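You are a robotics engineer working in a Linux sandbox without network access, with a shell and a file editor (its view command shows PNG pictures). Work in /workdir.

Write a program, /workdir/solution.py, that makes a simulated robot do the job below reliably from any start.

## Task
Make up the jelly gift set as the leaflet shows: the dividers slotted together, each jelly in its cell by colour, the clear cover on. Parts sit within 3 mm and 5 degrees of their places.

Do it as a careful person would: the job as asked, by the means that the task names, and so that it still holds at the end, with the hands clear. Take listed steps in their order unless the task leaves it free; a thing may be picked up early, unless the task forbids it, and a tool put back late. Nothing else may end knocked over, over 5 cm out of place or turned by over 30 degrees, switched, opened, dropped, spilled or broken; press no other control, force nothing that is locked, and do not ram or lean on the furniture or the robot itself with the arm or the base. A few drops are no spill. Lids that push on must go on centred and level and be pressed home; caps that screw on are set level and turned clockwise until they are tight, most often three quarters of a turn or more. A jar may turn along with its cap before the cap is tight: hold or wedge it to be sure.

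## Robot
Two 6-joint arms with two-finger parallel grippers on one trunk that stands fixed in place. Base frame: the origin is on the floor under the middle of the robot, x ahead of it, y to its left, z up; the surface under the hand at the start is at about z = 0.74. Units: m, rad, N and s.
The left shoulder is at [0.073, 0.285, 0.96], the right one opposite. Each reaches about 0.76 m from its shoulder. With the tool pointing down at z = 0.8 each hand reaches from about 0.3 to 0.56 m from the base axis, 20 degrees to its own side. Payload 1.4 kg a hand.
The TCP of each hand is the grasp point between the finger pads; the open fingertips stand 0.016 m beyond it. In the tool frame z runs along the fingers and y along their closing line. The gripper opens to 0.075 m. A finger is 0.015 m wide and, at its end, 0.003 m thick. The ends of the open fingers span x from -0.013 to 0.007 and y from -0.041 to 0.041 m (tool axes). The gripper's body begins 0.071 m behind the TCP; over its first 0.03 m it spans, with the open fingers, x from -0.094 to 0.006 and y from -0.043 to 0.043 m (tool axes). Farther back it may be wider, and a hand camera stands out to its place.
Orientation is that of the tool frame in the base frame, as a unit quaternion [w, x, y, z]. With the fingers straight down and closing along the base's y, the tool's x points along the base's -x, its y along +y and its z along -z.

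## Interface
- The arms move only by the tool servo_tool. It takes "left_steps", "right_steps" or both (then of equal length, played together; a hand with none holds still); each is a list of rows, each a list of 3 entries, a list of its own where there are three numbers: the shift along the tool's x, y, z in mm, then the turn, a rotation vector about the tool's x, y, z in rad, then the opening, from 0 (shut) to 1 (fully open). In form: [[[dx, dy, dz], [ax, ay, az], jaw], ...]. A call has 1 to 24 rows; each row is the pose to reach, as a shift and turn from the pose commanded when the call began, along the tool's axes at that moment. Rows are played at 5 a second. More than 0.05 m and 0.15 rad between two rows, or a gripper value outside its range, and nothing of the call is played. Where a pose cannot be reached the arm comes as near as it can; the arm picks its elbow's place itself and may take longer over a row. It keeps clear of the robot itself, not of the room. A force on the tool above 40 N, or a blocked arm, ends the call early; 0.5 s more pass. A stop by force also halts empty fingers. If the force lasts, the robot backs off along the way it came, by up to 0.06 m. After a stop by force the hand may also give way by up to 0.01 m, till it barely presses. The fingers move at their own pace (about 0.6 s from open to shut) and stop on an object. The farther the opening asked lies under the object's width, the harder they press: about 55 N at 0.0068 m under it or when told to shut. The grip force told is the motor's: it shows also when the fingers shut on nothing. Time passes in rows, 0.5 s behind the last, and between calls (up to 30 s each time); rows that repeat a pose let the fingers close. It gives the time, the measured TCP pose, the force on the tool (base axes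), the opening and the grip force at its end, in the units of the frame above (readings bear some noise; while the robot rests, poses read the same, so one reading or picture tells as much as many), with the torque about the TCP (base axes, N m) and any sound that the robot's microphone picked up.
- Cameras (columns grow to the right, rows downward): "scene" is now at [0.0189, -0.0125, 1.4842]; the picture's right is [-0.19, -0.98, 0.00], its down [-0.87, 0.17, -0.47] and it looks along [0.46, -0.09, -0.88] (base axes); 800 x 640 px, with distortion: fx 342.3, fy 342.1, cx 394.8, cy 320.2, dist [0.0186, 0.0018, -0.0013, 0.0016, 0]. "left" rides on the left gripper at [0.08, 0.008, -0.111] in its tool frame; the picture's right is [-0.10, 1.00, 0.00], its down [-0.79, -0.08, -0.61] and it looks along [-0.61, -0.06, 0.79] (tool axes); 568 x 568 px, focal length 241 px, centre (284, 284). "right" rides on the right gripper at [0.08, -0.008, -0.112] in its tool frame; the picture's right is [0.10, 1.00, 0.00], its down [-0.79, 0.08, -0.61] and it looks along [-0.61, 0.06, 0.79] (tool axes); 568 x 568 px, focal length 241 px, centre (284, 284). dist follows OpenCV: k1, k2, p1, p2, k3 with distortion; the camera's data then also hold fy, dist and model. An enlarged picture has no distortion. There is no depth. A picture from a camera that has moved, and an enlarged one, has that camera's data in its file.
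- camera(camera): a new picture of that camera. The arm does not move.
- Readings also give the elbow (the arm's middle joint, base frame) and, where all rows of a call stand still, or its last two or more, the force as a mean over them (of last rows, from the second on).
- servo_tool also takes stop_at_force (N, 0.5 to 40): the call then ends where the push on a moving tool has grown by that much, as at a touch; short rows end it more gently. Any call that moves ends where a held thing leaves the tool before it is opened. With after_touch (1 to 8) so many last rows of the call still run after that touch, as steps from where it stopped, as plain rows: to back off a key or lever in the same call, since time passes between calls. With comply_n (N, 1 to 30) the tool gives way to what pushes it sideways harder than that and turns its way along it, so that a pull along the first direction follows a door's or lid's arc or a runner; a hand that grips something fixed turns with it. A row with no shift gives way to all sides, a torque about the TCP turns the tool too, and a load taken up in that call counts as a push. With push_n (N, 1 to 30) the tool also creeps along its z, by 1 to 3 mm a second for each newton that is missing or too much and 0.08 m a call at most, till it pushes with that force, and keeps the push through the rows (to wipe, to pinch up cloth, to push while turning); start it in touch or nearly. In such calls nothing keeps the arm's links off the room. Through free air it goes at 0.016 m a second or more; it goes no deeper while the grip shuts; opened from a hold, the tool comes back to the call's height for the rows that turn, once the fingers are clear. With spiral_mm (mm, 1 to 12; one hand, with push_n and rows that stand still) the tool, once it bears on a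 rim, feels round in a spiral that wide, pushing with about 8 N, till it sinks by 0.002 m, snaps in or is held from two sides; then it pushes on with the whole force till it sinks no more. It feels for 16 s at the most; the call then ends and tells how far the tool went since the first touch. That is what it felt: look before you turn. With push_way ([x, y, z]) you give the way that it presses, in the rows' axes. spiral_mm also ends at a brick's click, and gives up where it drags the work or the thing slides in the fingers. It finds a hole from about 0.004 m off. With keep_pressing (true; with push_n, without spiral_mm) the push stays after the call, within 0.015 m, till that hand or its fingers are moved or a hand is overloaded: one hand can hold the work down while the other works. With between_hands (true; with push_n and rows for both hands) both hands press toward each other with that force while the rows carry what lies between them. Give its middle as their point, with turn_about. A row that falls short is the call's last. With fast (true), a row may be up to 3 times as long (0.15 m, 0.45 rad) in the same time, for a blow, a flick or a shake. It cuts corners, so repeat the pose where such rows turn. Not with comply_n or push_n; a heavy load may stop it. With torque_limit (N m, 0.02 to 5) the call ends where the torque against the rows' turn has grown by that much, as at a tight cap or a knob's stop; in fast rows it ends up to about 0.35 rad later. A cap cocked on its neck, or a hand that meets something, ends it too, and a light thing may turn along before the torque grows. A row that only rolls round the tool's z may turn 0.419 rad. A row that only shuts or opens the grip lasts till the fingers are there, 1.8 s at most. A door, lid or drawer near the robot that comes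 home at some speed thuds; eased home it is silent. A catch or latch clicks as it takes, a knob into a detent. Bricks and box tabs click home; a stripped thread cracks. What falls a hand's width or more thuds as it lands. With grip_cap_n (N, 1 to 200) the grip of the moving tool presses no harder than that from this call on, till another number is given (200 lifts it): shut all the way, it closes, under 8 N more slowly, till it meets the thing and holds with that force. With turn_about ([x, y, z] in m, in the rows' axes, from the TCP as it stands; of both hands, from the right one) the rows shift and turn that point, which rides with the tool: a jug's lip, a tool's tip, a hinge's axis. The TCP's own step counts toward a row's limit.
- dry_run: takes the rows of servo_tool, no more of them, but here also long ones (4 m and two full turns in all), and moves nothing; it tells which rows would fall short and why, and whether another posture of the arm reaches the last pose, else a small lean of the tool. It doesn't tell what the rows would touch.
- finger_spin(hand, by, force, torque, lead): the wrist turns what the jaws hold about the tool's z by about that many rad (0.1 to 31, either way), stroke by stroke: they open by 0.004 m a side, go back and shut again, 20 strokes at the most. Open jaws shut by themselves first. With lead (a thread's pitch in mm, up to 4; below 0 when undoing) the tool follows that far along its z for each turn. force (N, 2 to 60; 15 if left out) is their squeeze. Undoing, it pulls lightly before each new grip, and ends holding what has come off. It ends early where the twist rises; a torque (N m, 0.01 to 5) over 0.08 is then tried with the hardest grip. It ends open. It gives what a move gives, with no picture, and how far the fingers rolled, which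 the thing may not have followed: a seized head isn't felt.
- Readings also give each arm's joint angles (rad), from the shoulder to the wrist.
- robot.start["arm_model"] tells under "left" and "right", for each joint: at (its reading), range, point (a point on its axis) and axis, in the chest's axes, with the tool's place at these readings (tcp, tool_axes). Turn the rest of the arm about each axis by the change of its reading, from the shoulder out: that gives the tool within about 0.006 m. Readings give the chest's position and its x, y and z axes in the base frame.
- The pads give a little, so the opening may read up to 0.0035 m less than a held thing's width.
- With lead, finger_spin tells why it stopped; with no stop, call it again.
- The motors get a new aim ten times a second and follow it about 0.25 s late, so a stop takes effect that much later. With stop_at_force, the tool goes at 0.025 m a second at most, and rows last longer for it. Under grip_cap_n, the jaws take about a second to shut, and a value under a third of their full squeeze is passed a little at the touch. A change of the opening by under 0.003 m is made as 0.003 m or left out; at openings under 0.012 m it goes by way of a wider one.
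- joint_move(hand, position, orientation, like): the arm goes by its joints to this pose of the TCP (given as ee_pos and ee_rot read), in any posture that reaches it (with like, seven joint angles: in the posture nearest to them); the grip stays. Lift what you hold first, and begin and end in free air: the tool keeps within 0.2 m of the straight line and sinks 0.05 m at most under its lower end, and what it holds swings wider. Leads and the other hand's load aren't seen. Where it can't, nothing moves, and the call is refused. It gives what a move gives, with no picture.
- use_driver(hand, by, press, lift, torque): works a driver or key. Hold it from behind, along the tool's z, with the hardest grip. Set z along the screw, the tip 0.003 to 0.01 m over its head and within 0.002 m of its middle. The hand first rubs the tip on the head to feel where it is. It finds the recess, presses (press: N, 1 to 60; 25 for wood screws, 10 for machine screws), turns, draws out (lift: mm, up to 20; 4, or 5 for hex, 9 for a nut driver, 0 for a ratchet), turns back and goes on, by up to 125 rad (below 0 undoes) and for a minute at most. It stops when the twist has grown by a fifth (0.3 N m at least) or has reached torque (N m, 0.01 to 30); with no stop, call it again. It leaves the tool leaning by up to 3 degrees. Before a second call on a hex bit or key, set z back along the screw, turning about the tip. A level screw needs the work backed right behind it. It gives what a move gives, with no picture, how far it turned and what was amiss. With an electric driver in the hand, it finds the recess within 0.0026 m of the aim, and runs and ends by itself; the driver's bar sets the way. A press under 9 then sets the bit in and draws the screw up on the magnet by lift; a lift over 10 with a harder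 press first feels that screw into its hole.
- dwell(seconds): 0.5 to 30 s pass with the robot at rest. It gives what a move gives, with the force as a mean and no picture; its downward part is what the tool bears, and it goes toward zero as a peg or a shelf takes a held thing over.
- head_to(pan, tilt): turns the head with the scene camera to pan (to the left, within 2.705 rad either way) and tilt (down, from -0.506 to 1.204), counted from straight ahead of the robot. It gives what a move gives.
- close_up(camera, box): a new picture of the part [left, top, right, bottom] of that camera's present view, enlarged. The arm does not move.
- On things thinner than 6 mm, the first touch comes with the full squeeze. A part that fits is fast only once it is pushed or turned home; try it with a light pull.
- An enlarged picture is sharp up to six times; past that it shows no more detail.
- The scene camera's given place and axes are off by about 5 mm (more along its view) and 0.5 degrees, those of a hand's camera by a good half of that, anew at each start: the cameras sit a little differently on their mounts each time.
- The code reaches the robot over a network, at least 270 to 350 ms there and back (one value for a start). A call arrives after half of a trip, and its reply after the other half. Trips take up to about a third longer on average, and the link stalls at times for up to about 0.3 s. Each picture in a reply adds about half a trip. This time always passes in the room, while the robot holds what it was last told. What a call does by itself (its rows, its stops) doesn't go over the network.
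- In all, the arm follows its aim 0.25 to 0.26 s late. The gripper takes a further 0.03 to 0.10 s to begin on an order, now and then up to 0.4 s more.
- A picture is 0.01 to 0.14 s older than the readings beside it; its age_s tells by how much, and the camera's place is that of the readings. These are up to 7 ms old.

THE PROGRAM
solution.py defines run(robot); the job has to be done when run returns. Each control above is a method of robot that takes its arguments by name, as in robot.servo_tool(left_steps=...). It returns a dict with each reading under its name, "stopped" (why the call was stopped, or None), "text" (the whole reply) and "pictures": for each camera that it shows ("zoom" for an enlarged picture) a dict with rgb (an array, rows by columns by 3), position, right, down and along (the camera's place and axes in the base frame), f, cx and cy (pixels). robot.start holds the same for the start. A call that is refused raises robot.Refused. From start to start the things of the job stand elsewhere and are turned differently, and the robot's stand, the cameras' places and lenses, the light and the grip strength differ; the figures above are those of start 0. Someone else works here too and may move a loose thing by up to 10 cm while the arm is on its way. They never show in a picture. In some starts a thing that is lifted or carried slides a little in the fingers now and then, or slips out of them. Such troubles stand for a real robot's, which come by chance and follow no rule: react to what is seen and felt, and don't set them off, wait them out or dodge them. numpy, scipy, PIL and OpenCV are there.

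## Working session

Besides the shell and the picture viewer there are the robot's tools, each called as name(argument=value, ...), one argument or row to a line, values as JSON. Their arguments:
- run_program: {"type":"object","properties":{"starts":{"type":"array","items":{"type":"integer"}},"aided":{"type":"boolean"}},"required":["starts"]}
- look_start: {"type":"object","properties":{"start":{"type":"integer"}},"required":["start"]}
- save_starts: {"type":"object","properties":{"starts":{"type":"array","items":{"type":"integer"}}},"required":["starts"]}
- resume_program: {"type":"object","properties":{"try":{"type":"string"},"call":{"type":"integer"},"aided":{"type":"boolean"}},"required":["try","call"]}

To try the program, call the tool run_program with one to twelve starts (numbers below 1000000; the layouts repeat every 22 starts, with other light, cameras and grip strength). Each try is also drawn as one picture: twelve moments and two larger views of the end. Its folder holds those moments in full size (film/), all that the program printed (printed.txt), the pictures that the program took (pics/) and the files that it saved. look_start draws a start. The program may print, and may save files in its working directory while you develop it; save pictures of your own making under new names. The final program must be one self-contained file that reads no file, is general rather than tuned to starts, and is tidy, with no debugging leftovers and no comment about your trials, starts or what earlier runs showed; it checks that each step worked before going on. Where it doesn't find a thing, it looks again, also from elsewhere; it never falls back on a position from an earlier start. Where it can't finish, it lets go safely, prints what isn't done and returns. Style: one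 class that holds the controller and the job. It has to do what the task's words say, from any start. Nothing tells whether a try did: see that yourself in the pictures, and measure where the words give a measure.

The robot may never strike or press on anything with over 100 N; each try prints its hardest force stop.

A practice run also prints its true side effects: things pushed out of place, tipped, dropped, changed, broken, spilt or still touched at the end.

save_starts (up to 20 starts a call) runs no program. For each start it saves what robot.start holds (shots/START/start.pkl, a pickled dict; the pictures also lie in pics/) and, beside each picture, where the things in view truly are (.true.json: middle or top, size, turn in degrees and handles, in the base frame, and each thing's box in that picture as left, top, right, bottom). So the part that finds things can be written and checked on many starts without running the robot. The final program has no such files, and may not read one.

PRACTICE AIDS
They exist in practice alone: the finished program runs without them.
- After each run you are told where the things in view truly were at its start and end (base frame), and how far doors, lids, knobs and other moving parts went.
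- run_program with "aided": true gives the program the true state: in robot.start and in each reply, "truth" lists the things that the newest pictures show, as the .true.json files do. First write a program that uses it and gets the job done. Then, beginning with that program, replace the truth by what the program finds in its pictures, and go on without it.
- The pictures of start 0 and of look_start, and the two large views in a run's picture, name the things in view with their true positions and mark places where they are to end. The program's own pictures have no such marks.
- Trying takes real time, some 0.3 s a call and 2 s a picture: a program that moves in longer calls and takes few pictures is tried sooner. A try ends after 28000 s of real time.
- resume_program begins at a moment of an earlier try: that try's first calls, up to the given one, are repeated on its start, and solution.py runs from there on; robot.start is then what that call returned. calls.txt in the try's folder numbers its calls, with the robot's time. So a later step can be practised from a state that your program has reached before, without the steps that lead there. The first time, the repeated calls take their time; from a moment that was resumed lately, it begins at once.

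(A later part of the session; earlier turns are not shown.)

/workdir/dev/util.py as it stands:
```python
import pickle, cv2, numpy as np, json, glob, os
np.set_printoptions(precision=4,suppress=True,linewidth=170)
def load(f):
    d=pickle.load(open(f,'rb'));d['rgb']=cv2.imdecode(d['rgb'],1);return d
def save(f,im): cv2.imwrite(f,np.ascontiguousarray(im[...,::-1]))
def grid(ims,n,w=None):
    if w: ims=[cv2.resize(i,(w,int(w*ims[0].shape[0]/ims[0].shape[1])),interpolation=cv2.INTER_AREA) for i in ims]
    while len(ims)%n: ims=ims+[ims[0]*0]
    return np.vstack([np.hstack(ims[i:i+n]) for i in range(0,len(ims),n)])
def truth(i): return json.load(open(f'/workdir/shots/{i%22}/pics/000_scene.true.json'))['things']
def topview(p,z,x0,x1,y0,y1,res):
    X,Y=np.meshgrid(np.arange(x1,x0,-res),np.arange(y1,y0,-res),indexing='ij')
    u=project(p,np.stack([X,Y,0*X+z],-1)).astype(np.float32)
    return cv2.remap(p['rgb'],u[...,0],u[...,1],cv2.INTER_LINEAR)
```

run_program(
  starts=[23,24,26,27,28,29,30,31,32,33,34,35],
  aided=true,
)

```text
start 23: the program ran to its end; ended at 338 s after 171 calls; force stops 0; side effects: gift short is still touched; picture: runs/015_start23/film.png
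truly, at the start (base frame, m): wooden gift tray middle [0.585, -0.025, 0.757], turned -86.0 degrees; long divider middle [0.362, -0.061, 0.762], turned -103.0 degrees; long divider middle [0.397, -0.069, 0.762], turned -103.0 degrees; short divider middle [0.346, 0.237, 0.762], turned -87.0 degrees; short divider middle [0.382, 0.239, 0.762], turned -87.0 degrees; short divider middle [0.417, 0.241, 0.762], turned -87.0 degrees; orange jelly middle [0.343, -0.314, 0.762], turned -106.0 degrees; purple jelly middle [0.401, -0.242, 0.762], turned -95.0 degrees; green jelly middle [0.605, -0.208, 0.762], turned -40.0 degrees; pink jelly middle [0.403, -0.393, 0.762], turned -84.0 degrees; yellow jelly middle [0.724, -0.37, 0.762], turned 83.0 degrees; red jelly middle [0.564, -0.304, 0.762], turned 120.0 degrees; red jelly middle [0.486, -0.468, 0.762], turned -80.0 degrees; yellow jelly middle [0.566, -0.395, 0.762], turned -102.0 degrees; pink jelly middle [0.467, -0.249, 0.762], turned -84.0 degrees; green jelly middle [0.411, -0.485, 0.762], turned -7.0 degrees
truly, at the end (base frame, m): wooden gift tray middle [0.561, 0.067, 0.757], turned -80.0 degrees; long divider middle [0.587, 0.072, 0.76], turned -80.0 degrees; long divider middle [0.535, 0.062, 0.76], turned -80.0 degrees; short divider middle [0.267, 0.447, 0.965], turned 37.0 degrees; short divider middle [0.381, 0.239, 0.762], turned -87.0 degrees; short divider middle [0.417, 0.241, 0.762], turned -87.0 degrees; orange jelly middle [0.343, -0.314, 0.762], turned -106.0 degrees; purple jelly middle [0.401, -0.242, 0.762], turned -95.0 degrees; green jelly middle [0.605, -0.208, 0.762], turned -40.0 degrees; pink jelly middle [0.403, -0.393, 0.762], turned -84.0 degrees; yellow jelly middle [0.724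, -0.37, 0.762], turned 83.0 degrees; red jelly middle [0.564, -0.304, 0.762], turned 120.0 degrees; red jelly middle [0.486, -0.468, 0.762], turned -80.0 degrees; yellow jelly middle [0.566, -0.395, 0.762], turned -102.0 degrees; pink jelly middle [0.467, -0.249, 0.762], turned -84.0 degrees; green jelly middle [0.411, -0.485, 0.762], turned -7.0 degrees
[22] the tray is not where it should be
[119] the tray is not where it should be
[141] the tray is not where it should be
[167] the tray is not where it should be
calls 171, 337 s, cpu 54 s; found 21; misfits co80.81 sh159.42 sh69.35 sh60.30 lo0.19 lo0.17 or114.48 or131.27 pu129.74 pu98.64 gr191.55 gr86.25 pi98.09 pi150.27 ye127.55 ye129.36 re171.92 re115.18

start 24: the program ran to its end; ended at 813 s after 413 calls; force stops 1, the hardest at 40 N; side effects: none; picture: runs/015_start24/film.png
truly, at the start (base frame, m): wooden gift tray middle [0.542, -0.038, 0.757], turned -88.0 degrees; long divider middle [0.331, -0.014, 0.762], turned -93.0 degrees; long divider middle [0.367, -0.016, 0.762], turned -93.0 degrees; short divider middle [0.299, 0.263, 0.762], turned -102.0 degrees; short divider middle [0.334, 0.256, 0.762], turned -102.0 degrees; short divider middle [0.369, 0.249, 0.762], turned -102.0 degrees; orange jelly middle [0.287, -0.198, 0.762], turned -94.0 degrees; purple jelly middle [0.365, -0.225, 0.762], turned -69.0 degrees; green jelly middle [0.628, -0.215, 0.762], turned -60.0 degrees; pink jelly middle [0.379, -0.314, 0.762], turned -104.0 degrees; yellow jelly middle [0.628, -0.384, 0.762], turned 144.0 degrees; red jelly middle [0.632, -0.299, 0.762], turned -49.0 degrees; red jelly middle [0.452, -0.496, 0.762], turned 16.0 degrees; yellow jelly middle [0.53,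 -0.357, 0.762], turned 11.0 degrees; pink jelly middle [0.488, -0.208, 0.762], turned -63.0 degrees; green jelly middle [0.351, -0.474, 0.762], turned -67.0 degrees
truly, at the end (base frame, m): wooden gift tray middle [0.496, -0.007, 0.757], turned -90.0 degrees; long divider middle [0.468, -0.007, 0.76], turned -90.0 degrees; long divider middle [0.523, -0.007, 0.76], turned -90.0 degrees; short divider middle [0.496, 0.047, 0.76], turned -180.0 degrees; short divider middle [0.496, -0.062, 0.76], turned -180.0 degrees; short divider middle [0.496, -0.008, 0.76], turned -180.0 degrees; orange jelly middle [0.549, 0.073, 0.768], turned -64.0 degrees; purple jelly middle [0.443, -0.034, 0.768], turned 22.0 degrees; green jelly middle [0.441, 0.018, 0.768], turned -21.0 degrees; pink jelly middle [0.443, 0.074, 0.768], turned 9.0 degrees; yellow jelly middle [0.495, -0.089, 0.768], turned -170.0 degrees; red jelly middle [0.495, -0.033, 0.768], turned -3.0 degrees; red jelly middle [0.496, 0.02, 0.768], turned 92.0 degrees; yellow jelly middle [0.495, 0.072, 0.768], turned 57.0 degrees; pink jelly middle [0.549, -0.087, 0.768], turned -32.0 degrees; green jelly middle [0.55, -0.034, 0.768], turned -52.0 degrees
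[152] the tray is not where it should be
[407] no way to place the short
[409] no way to place the short
[411] no way to place the short
calls 413, 803 s, cpu 87 s; found 20; misfits co88.90 sh94.28 sh1.98 lo0.08 lo0.19 or0.22 or0.19 pu0.32 pu0.38 gr0.19 gr0.43 pi0.48 pi0.40 ye0.40 ye0.48 re0.23 re0.44

start 26: the program ran to its end; ended at 441 s after 226 calls; force stops 0; side effects: gift short is still touched; picture: runs/015_start26/film.png
truly, at the start (base frame, m): wooden gift tray middle [0.555, -0.066, 0.757], turned -94.0 degrees; long divider middle [0.375, -0.059, 0.762], turned -90.0 degrees; long divider middle [0.411, -0.059, 0.762], turned -90.0 degrees; short divider middle [0.351, 0.293, 0.762], turned -109.0 degrees; short divider middle [0.385, 0.281, 0.762], turned -109.0 degrees; short divider middle [0.419, 0.269, 0.762], turned -109.0 degrees; orange jelly middle [0.406, -0.318, 0.762], turned 105.0 degrees; purple jelly middle [0.4, -0.234, 0.762], turned -106.0 degrees; green jelly middle [0.572, -0.242, 0.762], turned -92.0 degrees; pink jelly middle [0.377, -0.402, 0.762], turned 108.0 degrees; yellow jelly middle [0.562, -0.492, 0.762], turned 145.0 degrees; red jelly middle [0.626, -0.36, 0.762], turned 99.0 degrees; red jelly middle [0.478, -0.504, 0.762], turned 49.0 degrees; yellow jelly middle [0.486, -0.411, 0.762], turned -92.0 degrees; pink jelly middle [0.482, -0.24, 0.762], turned -32.0 degrees; green jelly middle [0.394, -0.512, 0.762], turned 101.0 degrees
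truly, at the end (base frame, m): wooden gift tray middle [0.571, -0.067, 0.757], turned -93.0 degrees; long divider middle [0.545, -0.066, 0.76], turned -93.0 degrees; long divider middle [0.598, -0.069, 0.76], turned -93.0 degrees; short divider middle [0.575, -0.013, 0.76], turned 177.0 degrees; short divider middle [0.572, -0.067, 0.76], turned 177.0 degrees; short divider middle [0.176, -0.527, 0.964], turned 118.0 degrees; orange jelly middle [0.406, -0.318, 0.762], turned 105.0 degrees; purple jelly middle [0.4, -0.234, 0.762], turned -106.0 degrees; green jelly middle [0.572, -0.242, 0.762], turned -92.0 degrees; pink jelly middle [0.377, -0.402, 0.762], turned 108.0 degrees; yellow jelly middle [0.562, -0.492, 0.762], turned 145.0 degrees; red jelly middle [0.626, -0.36, 0.762], turned 99.0 degrees; red jelly middle [0.478, -0.504, 0.762], turned 49.0 degrees; yellow jelly middle [0.486, -0.411, 0.762], turned -92.0 degrees; pink jelly middle [0.482, -0.24, 0.762], turned -32.0 degrees; green jelly middle [0.394, -0.512, 0.762], turned 101.0 degrees
[158] the tray is not where it should be
[179] the right hand doesn't get to its place
[200] the right hand doesn't get to its place
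[221] the right hand doesn't get to its place
calls 226, 440 s, cpu 53 s; found 21; misfits co113.87 sh0.11 sh0.31 sh201.47 lo0.17 lo0.10 or67.93 or102.70 pu74.97 pu61.34 gr158.23 gr51.53 pi55.39 pi116.97 ye91.77 ye114.44 re139.85 re90.32

start 27: the program ran to its end; ended at 376 s after 194 calls; force stops 0; side effects: none; picture: runs/015_start27/film.png
truly, at the start (base frame, m): wooden gift tray middle [0.535, -0.096, 0.757], turned -175.0 degrees; long divider middle [0.288, -0.128, 0.762], turned -92.0 degrees; long divider middle [0.324, -0.129, 0.762], turned -92.0 degrees; short divider middle [0.306, 0.128, 0.762], turned -109.0 degrees; short divider middle [0.34, 0.116, 0.762], turned -109.0 degrees; short divider middle [0.374, 0.105, 0.762], turned -109.0 degrees; orange jelly middle [0.402, -0.365, 0.762], turned -89.0 degrees; purple jelly middle [0.368, -0.298, 0.762], turned -108.0 degrees; green jelly middle [0.601, -0.256, 0.762], turned -166.0 degrees; pink jelly middle [0.298, -0.375, 0.762], turned -103.0 degrees; yellow jelly middle [0.668, -0.458, 0.762], turned -51.0 degrees; red jelly middle [0.57, -0.431, 0.762], turned -71.0 degrees; red jelly middle [0.33, -0.451, 0.762], turned -81.0 degrees; yellow jelly middle [0.455, -0.452, 0.762], turned -79.0 degrees; pink jelly middle [0.477, -0.257, 0.762], turned -93.0 degrees; green jelly middle [0.351, -0.542, 0.762], turned -118.0 degrees
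truly, at the end (base frame, m): wooden gift tray middle [0.517, -0.098, 0.757], turned 178.0 degrees; long divider middle [0.516, -0.124, 0.76], turned 178.0 degrees; long divider middle [0.518, -0.07, 0.76], turned 178.0 degrees; short divider middle [0.571, -0.099, 0.76], turned -92.0 degrees; short divider middle [0.517, -0.097, 0.76], turned -92.0 degrees; short divider middle [0.463, -0.095, 0.76], turned -92.0 degrees; orange jelly middle [0.402, -0.365, 0.762], turned -89.0 degrees; purple jelly middle [0.368, -0.298, 0.762], turned -108.0 degrees; green jelly middle [0.601, -0.256, 0.762], turned -166.0 degrees; pink jelly middle [0.298, -0.375, 0.762], turned -103.0 degrees; yellow jelly middle [0.668, -0.458, 0.762], turned -51.0 degrees; red jelly middle [0.57, -0.431, 0.762], turned -71.0 degrees; red jelly middle [0.33, -0.451, 0.762], turned -81.0 degrees; yellow jelly middle [0.457, -0.453, 0.762], turned -78.0 degrees; pink jelly middle [0.601, -0.047, 0.768], turned -102.0 degrees; green jelly middle [0.468, -0.447, 0.806], turned -107.0 degrees
[35] the right hand was stopped: stopped in row 12 (right hand): the force on the tool changed by as much as was asked; the commanded pose now lies on the row's line, as far along as the tool got
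[175] the right arm was stopped on its way: stopped in row 8 (right hand): the held thing left the tool; the commanded pose is now the measured one
[183] the green is not where it should be
[190] the green is not where it should be
calls 194, 374 s, cpu 51 s; found 21; misfits co104.39 sh0.17 sh0.29 sh0.30 lo0.10 lo0.24 or128.28 or95.71 pu75.84 pu66.16 gr108.48 gr51.40 pi88.39 pi0.23 ye119.92 ye121.32 re129.68 re110.93

start 28: the program ran to its end; ended at 420 s after 236 calls; force stops 0; side effects: gift short is still touched; picture: runs/015_start28/film.png
truly, at the start (base frame, m): wooden gift tray middle [0.541, -0.028, 0.757], turned 169.0 degrees; long divider middle [0.29, -0.037, 0.762], turned -79.0 degrees; long divider middle [0.325, -0.03, 0.762], turned -79.0 degrees; short divider middle [0.299, 0.234, 0.762], turned -94.0 degrees; short divider middle [0.335, 0.231, 0.762], turned -94.0 degrees; short divider middle [0.37, 0.228, 0.762], turned -94.0 degrees; orange jelly middle [0.296, -0.31, 0.762], turned -92.0 degrees; purple jelly middle [0.339, -0.193, 0.762], turned -47.0 degrees; green jelly middle [0.645, -0.26, 0.762], turned -88.0 degrees; pink jelly middle [0.299, -0.412, 0.762], turned -106.0 degrees; yellow jelly middle [0.554, -0.437, 0.762], turned -127.0 degrees; red jelly middle [0.524, -0.198, 0.762], turned 87.0 degrees; red jelly middle [0.448, -0.471, 0.762], turned -52.0 degrees; yellow jelly middle [0.372, -0.373, 0.762], turned -63.0 degrees; pink jelly middle [0.519, -0.313, 0.762], turned -157.0 degrees; green jelly middle [0.33, -0.492, 0.762], turned -90.0 degrees
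truly, at the end (base frame, m): wooden gift tray middle [0.547, -0.035, 0.757], turned 171.0 degrees; long divider middle [0.543, -0.061, 0.76], turned 171.0 degrees; long divider middle [0.552, -0.008, 0.76], turned -9.0 degrees; short divider middle [0.601, -0.043, 0.76], turned -99.0 degrees; short divider middle [0.547, -0.034, 0.76], turned -99.0 degrees; short divider middle [0.487, 0.237, 0.979], turned -51.0 degrees; orange jelly middle [0.296, -0.31, 0.762], turned -92.0 degrees; purple jelly middle [0.339, -0.193, 0.762], turned -47.0 degrees; green jelly middle [0.645, -0.26, 0.762], turned -88.0 degrees; pink jelly middle [0.299, -0.412, 0.762], turned -106.0 degrees; yellow jelly middle [0.554, -0.437, 0.762], turned -127.0 degrees; red jelly middle [0.524, -0.198, 0.762], turned 87.0 degrees; red jelly middle [0.448, -0.471, 0.762], turned -52.0 degrees; yellow jelly middle [0.372, -0.373, 0.762], turned -63.0 degrees; pink jelly middle [0.519, -0.313, 0.762], turned -157.0 degrees; green jelly middle [0.33, -0.492, 0.762], turned -90.0 degrees
[204] the short doesn't go in
[228] the left hand doesn't get to its place
[232] no way to place the long
[234] no way to place the long
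calls 236, 415 s, cpu 58 s; found 21; misfits co93.27 sh0.09 sh0.38 sh115.94 lo0.22 lo1.03 or115.21 or128.30 pu63.28 pu82.87 gr149.03 gr73.76 pi124.54 pi81.91 ye121.27 ye131.95 re148.90 re55.69

start 29: the program ran to its end; ended at 567 s after 277 calls; force stops 0; side effects: gift mandarin is still touched; picture: runs/015_start29/film.png
truly, at the start (base frame, m): wooden gift tray middle [0.518, -0.04, 0.757], turned -95.0 degrees; long divider middle [0.338, -0.04, 0.762], turned -80.0 degrees; long divider middle [0.373, -0.034, 0.762], turned -80.0 degrees; short divider middle [0.291, 0.232, 0.762], turned -88.0 degrees; short divider middle [0.327, 0.233, 0.762], turned -88.0 degrees; short divider middle [0.363, 0.235, 0.762], turned -88.0 degrees; orange jelly middle [0.298, -0.288, 0.762], turned -112.0 degrees; purple jelly middle [0.339, -0.195, 0.762], turned -100.0 degrees; green jelly middle [0.576, -0.248, 0.762], turned -35.0 degrees; pink jelly middle [0.302, -0.393, 0.762], turned -59.0 degrees; yellow jelly middle [0.511, -0.421, 0.762], turned -67.0 degrees; red jelly middle [0.59, -0.389, 0.762], turned 89.0 degrees; red jelly middle [0.436, -0.502, 0.762], turned -79.0 degrees; yellow jelly middle [0.435, -0.412, 0.762], turned -84.0 degrees; pink jelly middle [0.469, -0.233, 0.762], turned 149.0 degrees; green jelly middle [0.348, -0.464, 0.762], turned -80.0 degrees
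truly, at the end (base frame, m): wooden gift tray middle [0.536, -0.042, 0.757], turned -99.0 degrees; long divider middle [0.562, -0.046, 0.76], turned -99.0 degrees; long divider middle [0.509, -0.038, 0.76], turned -99.0 degrees; short divider middle [0.536, -0.042, 0.76], turned 172.0 degrees; short divider middle [0.544, 0.011, 0.76], turned -9.0 degrees; short divider middle [0.528, -0.095, 0.76], turned 171.0 degrees; orange jelly middle [0.298, -0.288, 0.762], turned -112.0 degrees; purple jelly middle [0.339, -0.195, 0.762], turned -100.0 degrees; green jelly middle [0.576, -0.248, 0.762], turned -35.0 degrees; pink jelly middle [0.302, -0.393, 0.762], turned -59.0 degrees; yellow jelly middle [0.511, -0.421, 0.762], turned -67.0 degrees; red jelly middle [0.59, -0.389, 0.762], turned 89.0 degrees; red jelly middle [0.436, -0.502, 0.762], turned -79.0 degrees; yellow jelly middle [0.435, -0.412, 0.762], turned -84.0 degrees; pink jelly middle [0.469, -0.233, 0.762], turned 149.0 degrees; green jelly middle [0.348, -0.464, 0.762], turned -80.0 degrees
[24] the long is not where it should be
[243] the orange doesn't go in
[262] the left hand doesn't get to its place
[273] the tray is not where it should be
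calls 277, 566 s, cpu 63 s; found 21; misfits co101.04 sh0.23 sh0.30 sh0.41 lo0.25 lo0.12 or194.73 or81.65 pu77.10 pu64.70 gr151.67 gr57.28 pi127.04 pi49.89 ye101.36 ye100.05 re148.17 re108.75

start 30: the program ran to its end; ended at 874 s after 468 calls; force stops 0; side effects: none; picture: runs/015_start30/film.png
truly, at the start (base frame, m): wooden gift tray middle [0.509, -0.125, 0.757], turned -3.0 degrees; long divider middle [0.295, -0.104, 0.762], turned -100.0 degrees; long divider middle [0.331, -0.11, 0.762], turned -100.0 degrees; short divider middle [0.291, 0.151, 0.762], turned -94.0 degrees; short divider middle [0.327, 0.148, 0.762], turned -94.0 degrees; short divider middle [0.363, 0.146, 0.762], turned -94.0 degrees; orange jelly middle [0.315, -0.365, 0.762], turned -31.0 degrees; purple jelly middle [0.334, -0.262, 0.762], turned -106.0 degrees; green jelly middle [0.5, -0.274, 0.762], turned -168.0 degrees; pink jelly middle [0.356, -0.482, 0.762], turned -64.0 degrees; yellow jelly middle [0.525, -0.472, 0.762], turned 130.0 degrees; red jelly middle [0.601, -0.325, 0.762], turned -61.0 degrees; red jelly middle [0.454, -0.518, 0.762], turned -179.0 degrees; yellow jelly middle [0.514, -0.387, 0.762], turned -82.0 degrees; pink jelly middle [0.406, -0.282, 0.762], turned -164.0 degrees; green jelly middle [0.332, -0.554, 0.762], turned 83.0 degrees
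truly, at the end (base frame, m): wooden gift tray middle [0.51, -0.124, 0.757], turned -3.0 degrees; long divider middle [0.509, -0.15, 0.76], turned 177.0 degrees; long divider middle [0.511, -0.097, 0.76], turned 177.0 degrees; short divider middle [0.564, -0.126, 0.76], turned -93.0 degrees; short divider middle [0.51, -0.123, 0.76], turned -93.0 degrees; short divider middle [0.456, -0.121, 0.76], turned -93.0 degrees; orange jelly middle [0.432, -0.067, 0.768], turned -19.0 degrees; purple jelly middle [0.536, -0.178, 0.768], turned 15.0 degrees; green jelly middle [0.539, -0.071, 0.768], turned -141.0 degrees; pink jelly middle [0.427, -0.175, 0.768], turned 9.0 degrees; yellow jelly middle [0.59, -0.128, 0.768], turned -149.0 degrees; red jelly middle [0.483, -0.123, 0.768], turned -19.0 degrees; red jelly middle [0.538, -0.124, 0.768], turned -99.0 degrees; yellow jelly middle [0.43, -0.12, 0.768], turned -32.0 degrees; pink jelly middle [0.593, -0.074, 0.768], turned -61.0 degrees; green jelly middle [0.481, -0.177, 0.768], turned 168.0 degrees
[236] the right arm was stopped on its way: stopped in row 5 (right hand): the held thing left the tool; the commanded pose is now the measured one
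[380] the purple is not where it should be
[464] no way to place the long
[466] no way to place the long
calls 468, 869 s, cpu 88 s; found 21; misfits co107.06 sh0.46 sh0.34 sh0.54 lo1.34 lo1.85 or0.30 or0.39 pu0.23 pu0.43 gr0.23 gr0.16 pi0.20 pi0.46 ye0.44 ye0.23 re0.32 re0.21

start 31: the program ran to its end; ended at 1060 s after 574 calls; force stops 0; side effects: none; picture: runs/015_start31/film.png
truly, at the start (base frame, m): wooden gift tray middle [0.565, -0.095, 0.757], turned -82.0 degrees; long divider middle [0.376, -0.012, 0.762], turned -79.0 degrees; long divider middle [0.411, -0.005, 0.762], turned -79.0 degrees; short divider middle [0.361, 0.219, 0.762], turned -73.0 degrees; short divider middle [0.395, 0.23, 0.762], turned -73.0 degrees; short divider middle [0.429, 0.24, 0.762], turned -73.0 degrees; orange jelly middle [0.423, -0.383, 0.762], turned -96.0 degrees; purple jelly middle [0.401, -0.23, 0.762], turned -94.0 degrees; green jelly middle [0.642, -0.327, 0.762], turned -6.0 degrees; pink jelly middle [0.341, -0.415, 0.762], turned -76.0 degrees; yellow jelly middle [0.704, -0.507, 0.762], turned -125.0 degrees; red jelly middle [0.633, -0.412, 0.762], turned 88.0 degrees; red jelly middle [0.488, -0.532, 0.762], turned 22.0 degrees; yellow jelly middle [0.629, -0.477, 0.762], turned -93.0 degrees; pink jelly middle [0.476, -0.29, 0.762], turned -76.0 degrees; green jelly middle [0.401, -0.499, 0.762], turned -110.0 degrees
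truly, at the end (base frame, m): wooden gift tray middle [0.543, -0.069, 0.757], turned -98.0 degrees; long divider middle [0.57, -0.073, 0.76], turned -98.0 degrees; long divider middle [0.517, -0.065, 0.76], turned -98.0 degrees; short divider middle [0.536, -0.122, 0.76], turned 172.0 degrees; short divider middle [0.551, -0.016, 0.76], turned -8.0 degrees; orange jelly middle [0.608, 0.002, 0.768], turned -111.0 degrees; purple jelly middle [0.487, -0.087, 0.768], turned -50.0 degrees; green jelly middle [0.495, -0.036, 0.768], turned 30.0 degrees; pink jelly middle [0.502, 0.018, 0.768], turned -85.0 degrees; yellow jelly middle [0.533, -0.149, 0.768], turned 26.0 degrees; red jelly middle [0.54, -0.096, 0.768], turned 134.0 degrees; red jelly middle [0.547, -0.043, 0.768], turned 97.0 degrees; yellow jelly middle [0.555, 0.01, 0.768], turned -56.0 degrees; pink jelly middle [0.585, -0.157, 0.768], turned -62.0 degrees; green jelly middle [0.593, -0.103, 0.768], turned -76.0 degrees; purple jelly middle [0.601, -0.05, 0.768], turned -74.0 degrees
[213] the green is not in the fingers
[349] the right hand doesn't get to its place
calls 574, 1059 s, cpu 108 s; found 21; misfits co0.28 sh0.13 sh0.27 sh0.17 lo0.29 lo0.41 or0.40 or0.31 pu0.24 pu0.25 gr0.28 gr0.30 pi0.16 pi0.32 ye0.31 ye0.21 re0.35 re0.26

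start 32: the program ran to its end; ended at 796 s after 436 calls; force stops 0; side effects: none; picture: runs/015_start32/film.png
truly, at the start (base frame, m): wooden gift tray middle [0.509, -0.066, 0.757], turned -90.0 degrees; long divider middle [0.3, -0.058, 0.762], turned -88.0 degrees; long divider middle [0.336, -0.057, 0.762], turned -88.0 degrees; short divider middle [0.315, 0.152, 0.762], turned -90.0 degrees; short divider middle [0.351, 0.152, 0.762], turned -90.0 degrees; short divider middle [0.387, 0.153, 0.762], turned -90.0 degrees; orange jelly middle [0.309, -0.308, 0.762], turned -87.0 degrees; purple jelly middle [0.336, -0.209, 0.762], turned -84.0 degrees; green jelly middle [0.517, -0.228, 0.762], turned 177.0 degrees; pink jelly middle [0.346, -0.411, 0.762], turned -156.0 degrees; yellow jelly middle [0.668, -0.374, 0.762], turned 65.0 degrees; red jelly middle [0.65, -0.299, 0.762], turned 24.0 degrees; red jelly middle [0.377, -0.301, 0.762], turned -2.0 degrees; yellow jelly middle [0.542, -0.387, 0.762], turned -89.0 degrees; pink jelly middle [0.441, -0.237, 0.762], turned -85.0 degrees; green jelly middle [0.426, -0.466, 0.762], turned -110.0 degrees
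truly, at the end (base frame, m): wooden gift tray middle [0.517, -0.065, 0.757], turned -90.0 degrees; long divider middle [0.49, -0.065, 0.76], turned -90.0 degrees; long divider middle [0.544, -0.065, 0.76], turned -90.0 degrees; short divider middle [0.518, -0.01, 0.76], turned 180.0 degrees; short divider middle [0.518, -0.065, 0.76], turned 180.0 degrees; short divider middle [0.518, -0.119, 0.76], turned 180.0 degrees; orange jelly middle [0.572, 0.017, 0.768], turned -109.0 degrees; purple jelly middle [0.464, -0.091, 0.768], turned -128.0 degrees; green jelly middle [0.571, -0.092, 0.768], turned -138.0 degrees; pink jelly middle [0.463, 0.017, 0.768], turned 84.0 degrees; yellow jelly middle [0.517, -0.145, 0.768], turned 118.0 degrees; red jelly middle [0.517, -0.092, 0.768], turned 159.0 degrees; red jelly middle [0.518, -0.038, 0.768], turned 110.0 degrees; yellow jelly middle [0.518, 0.016, 0.768], turned -28.0 degrees; pink jelly middle [0.571, -0.145, 0.768], turned -33.0 degrees; green jelly middle [0.464, -0.038, 0.768], turned -42.0 degrees
[266] the right hand doesn't get to its place
[430] no way to place the short
[432] no way to place the short
[434] no way to place the short
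calls 436, 788 s, cpu 88 s; found 20; misfits co102.55 sh1.85 sh1.07 lo0.08 lo0.15 or0.26 or0.27 pu0.42 pu0.36 gr0.32 gr0.28 pi0.28 pi0.39 ye0.27 ye0.29 re0.22 re0.20

start 33: the program ran to its end; ended at 635 s after 324 calls; force stops 0; side effects: gift lemon is still touched; picture: runs/015_start33/film.png
truly, at the start (base frame, m): wooden gift tray middle [0.536, -0.053, 0.757], turned -18.0 degrees; long divider middle [0.304, -0.025, 0.762], turned -96.0 degrees; long divider middle [0.34, -0.029, 0.762], turned -96.0 degrees; short divider middle [0.283, 0.21, 0.762], turned -92.0 degrees; short divider middle [0.319, 0.209, 0.762], turned -92.0 degrees; short divider middle [0.355, 0.208, 0.762], turned -92.0 degrees; orange jelly middle [0.324, -0.318, 0.762], turned -82.0 degrees; purple jelly middle [0.322, -0.226, 0.762], turned -113.0 degrees; green jelly middle [0.608, -0.276, 0.762], turned 122.0 degrees; pink jelly middle [0.318, -0.424, 0.762], turned -94.0 degrees; yellow jelly middle [0.684, -0.313, 0.762], turned 1.0 degrees; red jelly middle [0.532, -0.312, 0.762], turned -69.0 degrees; red jelly middle [0.457, -0.481, 0.762], turned -126.0 degrees; yellow jelly middle [0.456, -0.397, 0.762], turned -92.0 degrees; pink jelly middle [0.453, -0.239, 0.762], turned 0.0 degrees; green jelly middle [0.387, -0.419, 0.762], turned 92.0 degrees
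truly, at the end (base frame, m): wooden gift tray middle [0.547, -0.045, 0.757], turned -18.0 degrees; long divider middle [0.539, -0.07, 0.76], turned 162.0 degrees; long divider middle [0.556, -0.019, 0.76], turned -18.0 degrees; short divider middle [0.599, -0.061, 0.76], turned -108.0 degrees; short divider middle [0.547, -0.044, 0.76], turned -108.0 degrees; short divider middle [0.497, -0.028, 0.76], turned -108.0 degrees; orange jelly middle [0.324, -0.318, 0.762], turned -82.0 degrees; purple jelly middle [0.322, -0.226, 0.762], turned -113.0 degrees; green jelly middle [0.666, -0.259, 0.762], turned 122.0 degrees; pink jelly middle [0.318, -0.424, 0.762], turned -94.0 degrees; yellow jelly middle [0.157, -0.529, 0.96], turned -16.0 degrees; red jelly middle [0.574, -0.053, 0.768], turned -34.0 degrees; red jelly middle [0.524, -0.037, 0.768], turned -77.0 degrees; yellow jelly middle [0.624, -0.069, 0.768], turned 2.0 degrees; pink jelly middle [0.643, -0.017, 0.768], turned 72.0 degrees; green jelly middle [0.591, -0.002, 0.768], turned -159.0 degrees
[167] the green is not where it should be
[315] the right hand doesn't get to its place
[320] no way to place the orange
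[322] no way to place the long
calls 324, 630 s, cpu 69 s; found 21; misfits co103.19 sh0.56 sh0.57 sh0.20 lo1.37 lo0.09 or0.81 or115.30 pu88.37 pu0.29 gr0.23 gr78.16 pi0.64 pi126.21 ye0.33 ye208.08 re0.64 re0.18

start 34: the program ran to its end; ended at 743 s after 405 calls; force stops 0; side effects: none; picture: runs/015_start34/film.png
truly, at the start (base frame, m): wooden gift tray middle [0.524, -0.079, 0.757], turned -93.0 degrees; long divider middle [0.316, -0.01, 0.762], turned -75.0 degrees; long divider middle [0.351, -0.001, 0.762], turned -75.0 degrees; short divider middle [0.279, 0.246, 0.762], turned -92.0 degrees; short divider middle [0.315, 0.245, 0.762], turned -92.0 degrees; short divider middle [0.351, 0.244, 0.762], turned -92.0 degrees; orange jelly middle [0.322, -0.31, 0.762], turned -27.0 degrees; purple jelly middle [0.344, -0.206, 0.762], turned -66.0 degrees; green jelly middle [0.534, -0.252, 0.762], turned -101.0 degrees; pink jelly middle [0.324, -0.388, 0.762], turned 105.0 degrees; yellow jelly middle [0.627, -0.433, 0.762], turned -33.0 degrees; red jelly middle [0.652, -0.314, 0.762], turned -71.0 degrees; red jelly middle [0.447, -0.491, 0.762], turned -71.0 degrees; yellow jelly middle [0.5, -0.412, 0.762], turned 3.0 degrees; pink jelly middle [0.467, -0.255, 0.762], turned -94.0 degrees; green jelly middle [0.366, -0.5, 0.762], turned -2.0 degrees
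truly, at the end (base frame, m): wooden gift tray middle [0.532, -0.078, 0.757], turned -93.0 degrees; long divider middle [0.559, -0.079, 0.76], turned -93.0 degrees; long divider middle [0.505, -0.076, 0.76], turned -93.0 degrees; short divider middle [0.535, -0.024, 0.76], turned 177.0 degrees; short divider middle [0.532, -0.078, 0.76], turned 177.0 degrees; short divider middle [0.529, -0.131, 0.76], turned 177.0 degrees; orange jelly middle [0.474, -0.155, 0.768], turned -68.0 degrees; purple jelly middle [0.477, -0.101, 0.768], turned -114.0 degrees; green jelly middle [0.584, -0.107, 0.768], turned -59.0 degrees; pink jelly middle [0.482, 0.006, 0.768], turned -146.0 degrees; yellow jelly middle [0.527, -0.159, 0.768], turned -66.0 degrees; red jelly middle [0.53, -0.105, 0.768], turned -29.0 degrees; red jelly middle [0.534, -0.051, 0.768], turned 1.0 degrees; yellow jelly middle [0.536, 0.002, 0.768], turned 66.0 degrees; pink jelly middle [0.581, -0.161, 0.768], turned -60.0 degrees; green jelly middle [0.48, -0.048, 0.768], turned 92.0 degrees
calls 405, 742 s, cpu 79 s; found 21; misfits co0.45 sh0.20 sh0.46 sh0.12 lo0.67 lo0.30 or0.28 or0.18 pu0.33 pu0.29 gr0.17 gr0.36 pi0.17 pi0.45 ye0.47 ye0.16 re0.12 re0.21

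start 35: the program ran to its end; ended at 358 s after 192 calls; force stops 0; side effects: gift short is still touched; picture: runs/015_start35/film.png
truly, at the start (base frame, m): wooden gift tray middle [0.633, -0.082, 0.757], turned 90.0 degrees; long divider middle [0.42, -0.052, 0.762], turned -116.0 degrees; long divider middle [0.452, -0.068, 0.762], turned -116.0 degrees; short divider middle [0.349, 0.166, 0.762], turned -75.0 degrees; short divider middle [0.384, 0.175, 0.762], turned -75.0 degrees; short divider middle [0.419, 0.184, 0.762], turned -75.0 degrees; orange jelly middle [0.414, -0.365, 0.762], turned -73.0 degrees; purple jelly middle [0.386, -0.236, 0.762], turned -89.0 degrees; green jelly middle [0.66, -0.253, 0.762], turned 4.0 degrees; pink jelly middle [0.345, -0.385, 0.762], turned 169.0 degrees; yellow jelly middle [0.595, -0.475, 0.762], turned 64.0 degrees; red jelly middle [0.588, -0.288, 0.762], turned -101.0 degrees; red jelly middle [0.42, -0.467, 0.762], turned -28.0 degrees; yellow jelly middle [0.511, -0.503, 0.762], turned -103.0 degrees; pink jelly middle [0.503, -0.275, 0.762], turned -98.0 degrees; green jelly middle [0.441, -0.549, 0.762], turned 168.0 degrees
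truly, at the end (base frame, m): wooden gift tray middle [0.617, -0.063, 0.757], turned 66.0 degrees; long divider middle [0.593, -0.052, 0.76], turned -114.0 degrees; long divider middle [0.642, -0.074, 0.76], turned -114.0 degrees; short divider middle [0.347, 0.166, 0.762], turned -75.0 degrees; short divider middle [0.383, 0.175, 0.762], turned -75.0 degrees; short divider middle [0.246, 0.449, 0.966], turned 36.0 degrees; orange jelly middle [0.414, -0.365, 0.762], turned -73.0 degrees; purple jelly middle [0.386, -0.236, 0.762], turned -89.0 degrees; green jelly middle [0.66, -0.253, 0.762], turned 4.0 degrees; pink jelly middle [0.345, -0.385, 0.762], turned 169.0 degrees; yellow jelly middle [0.595, -0.475, 0.762], turned 64.0 degrees; red jelly middle [0.588, -0.288, 0.762], turned -101.0 degrees; red jelly middle [0.42, -0.467, 0.762], turned -28.0 degrees; yellow jelly middle [0.511, -0.503, 0.762], turned -103.0 degrees; pink jelly middle [0.503, -0.275, 0.762], turned -98.0 degrees; green jelly middle [0.441, -0.549, 0.762], turned 168.0 degrees
[86] the tray is not where it should be
[183] the short doesn't go in
[188] no way to place the short
[190] no way to place the short
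calls 192, 353 s, cpu 51 s; found 21; misfits co88.77 sh114.50 sh106.49 sh213.79 lo0.08 lo0.12 or93.10 or134.25 pu97.80 pu80.76 gr163.25 gr48.03 pi122.60 pi58.52 ye124.60 ye113.07 re141.35 re67.18
```

```bash
cd /workdir; cat dev/replay.py | head -50; sed -n 1,400p runs/015_start23/log.txt | awk '$1>=14 && $1<=24 || $1>=100 && $1<=121' | cut -c1-200
```

```text
# deterministic replay of a run with its own solution.py; pickles a snapshot of the job before each picture's study
import sys,pickle,glob,os,cv2,copy,numpy as np
d=os.path.abspath(sys.argv[1]);R=pickle.load(open(d+'/rec.pkl','rb'))
files=[f for f in sorted(glob.glob(d+'/pics/*.png'),key=lambda f:int(os.path.basename(f).split('_')[0])) if not os.path.basename(f).startswith('000')]
class Replay:
    Refused=KeyError
    def __init__(s):
        s.k=0;s.f=0;s.start=R[0][2]
        for c,p in s.start['pictures'].items(): p['rgb']=cv2.imread(f'{d}/pics/000_{c}.png')[...,::-1]
    def __getattr__(s,name):
        def call(**kw):
            s.k+=1;n,kw0,r=R[s.k];assert n==name,(s.k,n,name);r=copy.deepcopy(r)
            for c,p in r['pictures'].items():
                assert files[s.f].endswith(c+'.png');p['rgb']=cv2.imread(files[s.f])[...,::-1];s.file=files[s.f];s.f+=1
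            s.last=r;return r
        return call
exec(compile(open(d+'/solution.py').read(),'solution.py','exec'))
rob=Replay();SN={}
_st=GiftSet.study
def st(self,view):
    _st(self,view)
    robot,head,ground=self.robot,self.head,self.ground;self.robot=self.head=self.ground=None
    v=copy.copy(view);v.rgb=v.channels=None
    shapes=[t.shape for t in self.roster]
    for t in self.roster: t.shape=None
    SN[rob.k]=pickle.dumps((self.__dict__,v,rob.file,rob.last.get('truth')))
    for t,s in zip(self.roster,shapes): t.shape=s
    self.robot,self.head,self.ground=robot,head,ground
GiftSet.study=st
os.chdir('/tmp');run(rob);pickle.dump(SN,open('/tmp/snap_'+os.path.basename(d)+'.pkl','wb'))
 14   45s    servo r 23 (-46.7 -69.3 26.4) F(-2 -1 -0) w74.9 
 15   45s    see r tr74 lo97 lo88
 16   45s    tips 0.73
 17   51s    servo r 19 (10.9 68.5 6.0) F(2 0 -0) w74.9 
 18   51s    see r tr65 lora90 lo84 lo69
 19   51s    tips 0.68
 19   51s WAY tray right cost 0.7 tilt 20 from (536 -137 775) to (556 -9 740) TABLE
 20   58s    servo r 12 (22.3 -76.1 67.4) F(-3 -1 0) w21.3 
 21   58s    see r tr17 pi94
 22   58s    see s tr20
 22   58s PRINT the tray is not where it should be
 23   62s    servo r 8 (-15.0 0.4 -38.4) F(0 1 -1) w21.3 
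 24   68s    servo r 24 (343.1 -373.3 -262.1) F(1 -2 0) w21.3 
100  216s    see l tr77 co80 sh*64 lo'89 lo'83
100  216s   miss (3.5 1.7) h29.6 inhand (2.1 -0.1 -2.8)(-0.0 0.5 -0.0) est-true (0.3 -3.6 -0.5) tilt 0.2/0
101  219s    servo l 7 (-3.5 -0.3 0.2) F(0 1 1) w2.3 
102  219s    see l tr76 co80 sh*67 lo'88 lo'84
102  219s   miss (2.4 3.1) h32.3 inhand (3.5 -0.1 -4.1)(-0.0 -0.8 -0.0) est-true (0.5 -5.6 1.2) tilt 1.3/0
103  222s    servo l 7 (-1.6 1.5 2.1) F(-0 -1 0) w2.3 
104  222s    see l tr76 co79 sh*62 lo'88 lo'81
104  222s   miss (0.9 0.1) h31.2 inhand (3.5 -0.1 -4.1)(-0.0 -0.7 -0.0) est-true (0.7 -5.0 1.1) tilt 0.1/1
105  225s    servo l 6 (3.0 1.1 11.6) F(-1 -1 7) w2.3 
106  225s    see l tr74 co77 sh*40 lo'91 lo'83
106  225s   miss (1.9 24.7) h23.8 inhand (3.5 -0.1 -4.1)(-0.0 -0.7 -0.0) est-true (-0.2 -6.1 0.8) tilt 0.7/4
107  228s    servo l 8 (3.1 1.6 20.9) F(-7 1 22) w2.3 
108  228s    see l tr43 co23 sh*16 lo'9 lo'61
109  228s    see s tr63 sh64 lo'88 lo'86
109  228s   miss (1.9 15.2) h14.8 inhand (3.5 -0.1 -4.1)(-0.0 -0.7 -0.0) est-true (-1.9 -3.4 -2.2) tilt 0.3/8
110  232s    servo l 5 (-11.8 -1.9 -42.6) F(-2 1 -1) w2.3 
111  234s    servo l 3 (-1.0 -1.8 -0.8) F(-4 1 -1) w2.3 
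112  234s    see l tr76 co79 sh*60 lo'84 lo'77
113  237s    servo l 6 (1.2 1.7 9.5) F(-0 -0 1) w2.3 
114  237s    see l tr69 co75 sh*58 lo'90 lo'83
114  237s   miss (0.9 0.7) h30.6 inhand (4.2 -0.1 0.2)(-0.0 -3.5 0.0) est-true (-0.7 -4.7 -2.4) tilt 0.3/5
115  239s    servo l 5 (2.2 0.2 11.3) F(0 -0 1) w2.3 
116  239s    see l tr69 co75 sh*31 lo'84 lo'81
116  239s   miss (0.6 19.2) h18.9 inhand (4.2 -0.1 0.2)(-0.0 -3.5 0.0) est-true (-0.3 -5.4 -3.1) tilt 0.2/5
117  243s    servo l 8 (4.7 1.0 19.6) F(1 -1 19) w2.3 
118  243s    see l tr40 co78 sh*15 lo'85 lo'70
119  243s    see s tr11 sh*21 sh69 lo'10 lo'6
119  243s PRINT the tray is not where it should be
120  247s    servo l 9 (-13.6 -2.2 -50.8) F(-4 1 -1) w2.3 
121  252s    servo l 18 (172.2 381.1 -215.1) F(1 2 1) w2.3 
```

```bash
cd /workdir; (for s in 23 24 26 27 28 29; do python3 dev/replay.py runs/015_start$s > /tmp/rp$s.txt 2>&1; done &  for s in 30 31 32 33 34 35; do python3 dev/replay.py runs/015_start$s > /tmp/rp$s.txt 2>&1; done; wait); tail -qn1 /tmp/rp*.txt | cut -c1-100; cat dev/off.py dev/v1.py dev/pics.py
```

```text
calls 171, 337 s, cpu 57 s; found 21; misfits co80.81 sh159.42 sh69.35 sh60.30 lo0.19 lo0.17 or114.4
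calls 413, 803 s, cpu 103 s; found 20; misfits co88.90 sh94.28 sh1.98 lo0.08 lo0.19 or0.22 or0.19 pu
calls 226, 440 s, cpu 55 s; found 21; misfits co113.87 sh0.11 sh0.31 sh201.47 lo0.17 lo0.10 or67.93 
calls 194, 374 s, cpu 47 s; found 21; misfits co104.39 sh0.17 sh0.29 sh0.30 lo0.10 lo0.24 or128.28 o
calls 236, 415 s, cpu 58 s; found 21; misfits co93.27 sh0.09 sh0.38 sh115.94 lo0.22 lo1.03 or115.21 
calls 277, 566 s, cpu 70 s; found 21; misfits co101.04 sh0.23 sh0.30 sh0.41 lo0.25 lo0.12 or194.73 o
calls 468, 869 s, cpu 104 s; found 21; misfits co107.06 sh0.46 sh0.34 sh0.54 lo1.34 lo1.85 or0.30 or
calls 574, 1059 s, cpu 125 s; found 21; misfits co0.28 sh0.13 sh0.27 sh0.17 lo0.29 lo0.41 or0.40 or0
calls 436, 788 s, cpu 92 s; found 20; misfits co102.55 sh1.85 sh1.07 lo0.08 lo0.15 or0.26 or0.27 pu0
calls 324, 630 s, cpu 76 s; found 21; misfits co103.19 sh0.56 sh0.57 sh0.20 lo1.37 lo0.09 or0.81 or1
calls 405, 742 s, cpu 90 s; found 21; misfits co0.45 sh0.20 sh0.46 sh0.12 lo0.67 lo0.30 or0.28 or0.1
calls 192, 353 s, cpu 54 s; found 21; misfits co88.77 sh114.50 sh106.49 sh213.79 lo0.08 lo0.12 or93.
# offline helpers on top of src/*
import pickle,json,glob,os,sys,time
_src=''.join(open(f).read() for f in sorted(glob.glob('/workdir/src/[1-9]*.py')))
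open('/tmp/all.py','w').write(_src);exec(compile(_src,'/tmp/all.py','exec'))
exec(open('/workdir/dev/util.py').read())
from scipy.spatial.transform import Rotation as Rot
def qpose(r,h):
    q=r[h+'_ee_rot'];return pose(r[h+'_ee_pos'],Rot.from_quat([*q[1:],q[0]]).as_matrix())
def V(f):
    p=load(f);v=view_of(p);v.cam=p['cam'];v.last=p['last'];v.name=f;return v
def draw(v,es,im=None):
    im=v.rgb.astype('uint8').copy() if im is None else im
    for e,m in es:
        for a,f in zip(e.spots,m.found):
            x,y=np.round(a).astype(int)
            if 0<x<im.shape[1]-1 and 0<y<im.shape[0]-1: im[y:y+2,x:x+2]=(0,255,0) if f else (255,0,255)
    return im
_align=align;LAST=[None]
def align(v,e,*a):
    m=_align(v,e,*a);LAST[0]=(e,m);return m
def tT(t,z=TABLE): return upright(*t['centre'][:2],z,np.radians(t['yaw']))
def true_things(i):
    tr=truth(i);W=[('tray',tT(tr[0]))]
    for k in range(1,6): W.append(('long' if k<3 else 'short',tT(tr[k],.748)))
    for n,ks in(('long',[1,2]),('short',[3,4,5])): W.append((n+' rack',upright(*np.mean([tr[k]['centre'][:2] for k in ks],0),TABLE,np.radians(tr[ks[0]]['yaw']))))
    for k,t in enumerate(tr[6:]):
        if 'jelly' in t['name']: W.append((t['name'].split()[0],tT(t)))
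    return W
def feed(job,f):
    v=V(f);job.note(v.last);return job.attach(v,v.cam)
_SN={}
def snap(run,k=None):
    if run not in _SN: _SN[run]=pickle.load(open('/tmp/snap_'+run+'.pkl','rb'))
    if k is None: return sorted(_SN[run])
    D,v,f,tr=pickle.loads(_SN[run][k]);job=GiftSet.__new__(GiftSet);job.__dict__=D
    for t in job.roster: t.shape=SHAPES[t.kind]
    w=view_of(dict(rgb=cv2.imread(f)[...,::-1],right=v.stated[:3,0],down=v.stated[:3,1],along=v.stated[:3,2],position=v.stated[:3,3],f=v.f,cx=v.centre[0],cy=v.centre[1]))
    w.arm,w.chain=v.arm,v.chain;return job,w,tr
def render(job,v,step=2):
    C=job.eye(v);u,w=np.meshgrid(np.arange(0,v.size[0],step),np.arange(0,v.size[1],step))
    P=moved(C,np.stack([(u-v.centre[0])/v.f,(w-v.centre[1])/v.f,0*u+1],-1).reshape(-1,3));B=job.screens(v,Record(kind=''))
    H=widened(height_map(BARE_TABLE,[(t.shape,job.where(t)) for t in job.things if t.kind!='cover' and not job.holder(t)]),1)
    return np.concatenate([appearance(C[:3,3],P[i:i+8000],B,H) for i in range(0,len(P),8000)]).reshape(*u.shape,3)
exec(open('/workdir/dev/off.py').read())
ims=[];kinds=sys.argv[1].split(',')
for a in sys.argv[2:]:
    run,k=a.split(':');job,v,tr=snap(run,int(k));es=[];out=[]
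    for t in job.things:
        s=job.observe(v,t)
        if s is not None: out.append('%s%d'%(t.kind[:2],s*100));es+=[LAST[0]]*(t.kind in kinds)
    c=render(job,v,3);print(k,*out)
    ims+=[cv2.resize(draw(v,es),(568,500)),cv2.resize(np.nan_to_num(c).clip(0,255).astype('uint8'),(568,500))]
save('v/a.png',np.vstack([np.hstack(ims[0::2]),np.hstack(ims[1::2])]))
# pics.py run call call ... : pictures of these calls side by side
import sys;exec(open('/workdir/dev/util.py').read())
def files(d):
    R=pickle.load(open(d+'/rec.pkl','rb'));F=iter([f for f in sorted(glob.glob(d+'/pics/*.png')) if not os.path.basename(f).startswith('000')])
    F=iter(sorted(F,key=lambda f:int(os.path.basename(f).split('_')[0])))
    return {k:next(F) for k,(n,kw,r) in enumerate(R) if k and r['pictures']}
if __name__=='__main__':
    M=files('runs/'+sys.argv[1]);ims=[]
    for k in sys.argv[2:]:
        im=cv2.imread(M[int(k)])[...,::-1];o=np.zeros((520,560,3),'uint8');s=min(560/im.shape[1],520/im.shape[0]);im=cv2.resize(im,None,fx=s,fy=s,interpolation=cv2.INTER_AREA)[:520,:560];o[:im.shape[0],:im.shape[1]]=im
        cv2.putText(o,k,(5,20),0,.7,(255,255,0),2);ims.append(o)
    save('v/a.png',grid(ims,min(3,len(ims))))
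```

```bash
cd /workdir; awk '$1>=86 && $1<=100' runs/015_start23/log.txt | cut -c1-200; rm -f v/a.png; python3 dev/v1.py short 015_start23:98 015_start23:104 015_start23:114
```

```text
 86  189s    servo l 8 (-15.3 1.6 -37.4) F(1 -0 -1) w14.4 
 87  189s    see l tr87 lo'79 lo'43
 88  189s    see s tr76 lora51 sh69 sh60 lo'91
 88  189s   FIT lo 0.20(-0.2 -0.4 -0.3)0.2 est-true (0.4 0.0 -0.4) tilt 0.3/0
 88  189s WAY short left cost 0.7 tilt 15 from (334 245 778) to (535 127 746) 
 89  196s    servo l 20 (191.4 -142.2 -88.9) F(2 -0 -0) w17.5 
 90  196s    see l co39 sh r85 sh65 sh87 sh91 lo'89 lo'91
 91  200s    servo l 12 (13.4 -2.2 38.4) F(0 0 1) w17.5 
 92  200s    see l co23 sh r88 sh63 sh73 sh87 lo'72 lo'87
 92  200s   miss (0.3 2.1)
 93  202s    servo l 1 (0.0 0.0 0.0) F(0 -2 0) w2.3 
 94  202s    see l co22 sh r88 sh*73 sh79 sh88 lo'75 lo'85
 95  205s    servo l 5 (-11.5 2.6 -38.7) F(-0 -0 -1) w2.3 
 96  210s    servo l 24 (-111.2 171.2 36.4) F(-3 2 0) w2.3 
 97  212s    servo l 5 (-17.3 -17.5 9.6) F(-4 2 1) w2.3 
 98  212s    see l tr76 co77 sh*64 lo'89 lo'85
 99  216s    servo l 7 (4.4 0.2 12.3) F(1 0 0) w2.3 
100  216s    see l tr77 co80 sh*64 lo'89 lo'83
100  216s   miss (3.5 1.7) h29.6 inhand (2.1 -0.1 -2.8)(-0.0 0.5 -0.0) est-true (0.3 -3.6 -0.5) tilt 0.2/0
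98 tr77 co77 sh64 lo88 lo83
104 tr76 co80 sh60 lo88 lo82
114 tr69 co76 sh60 lo91 lo84
```

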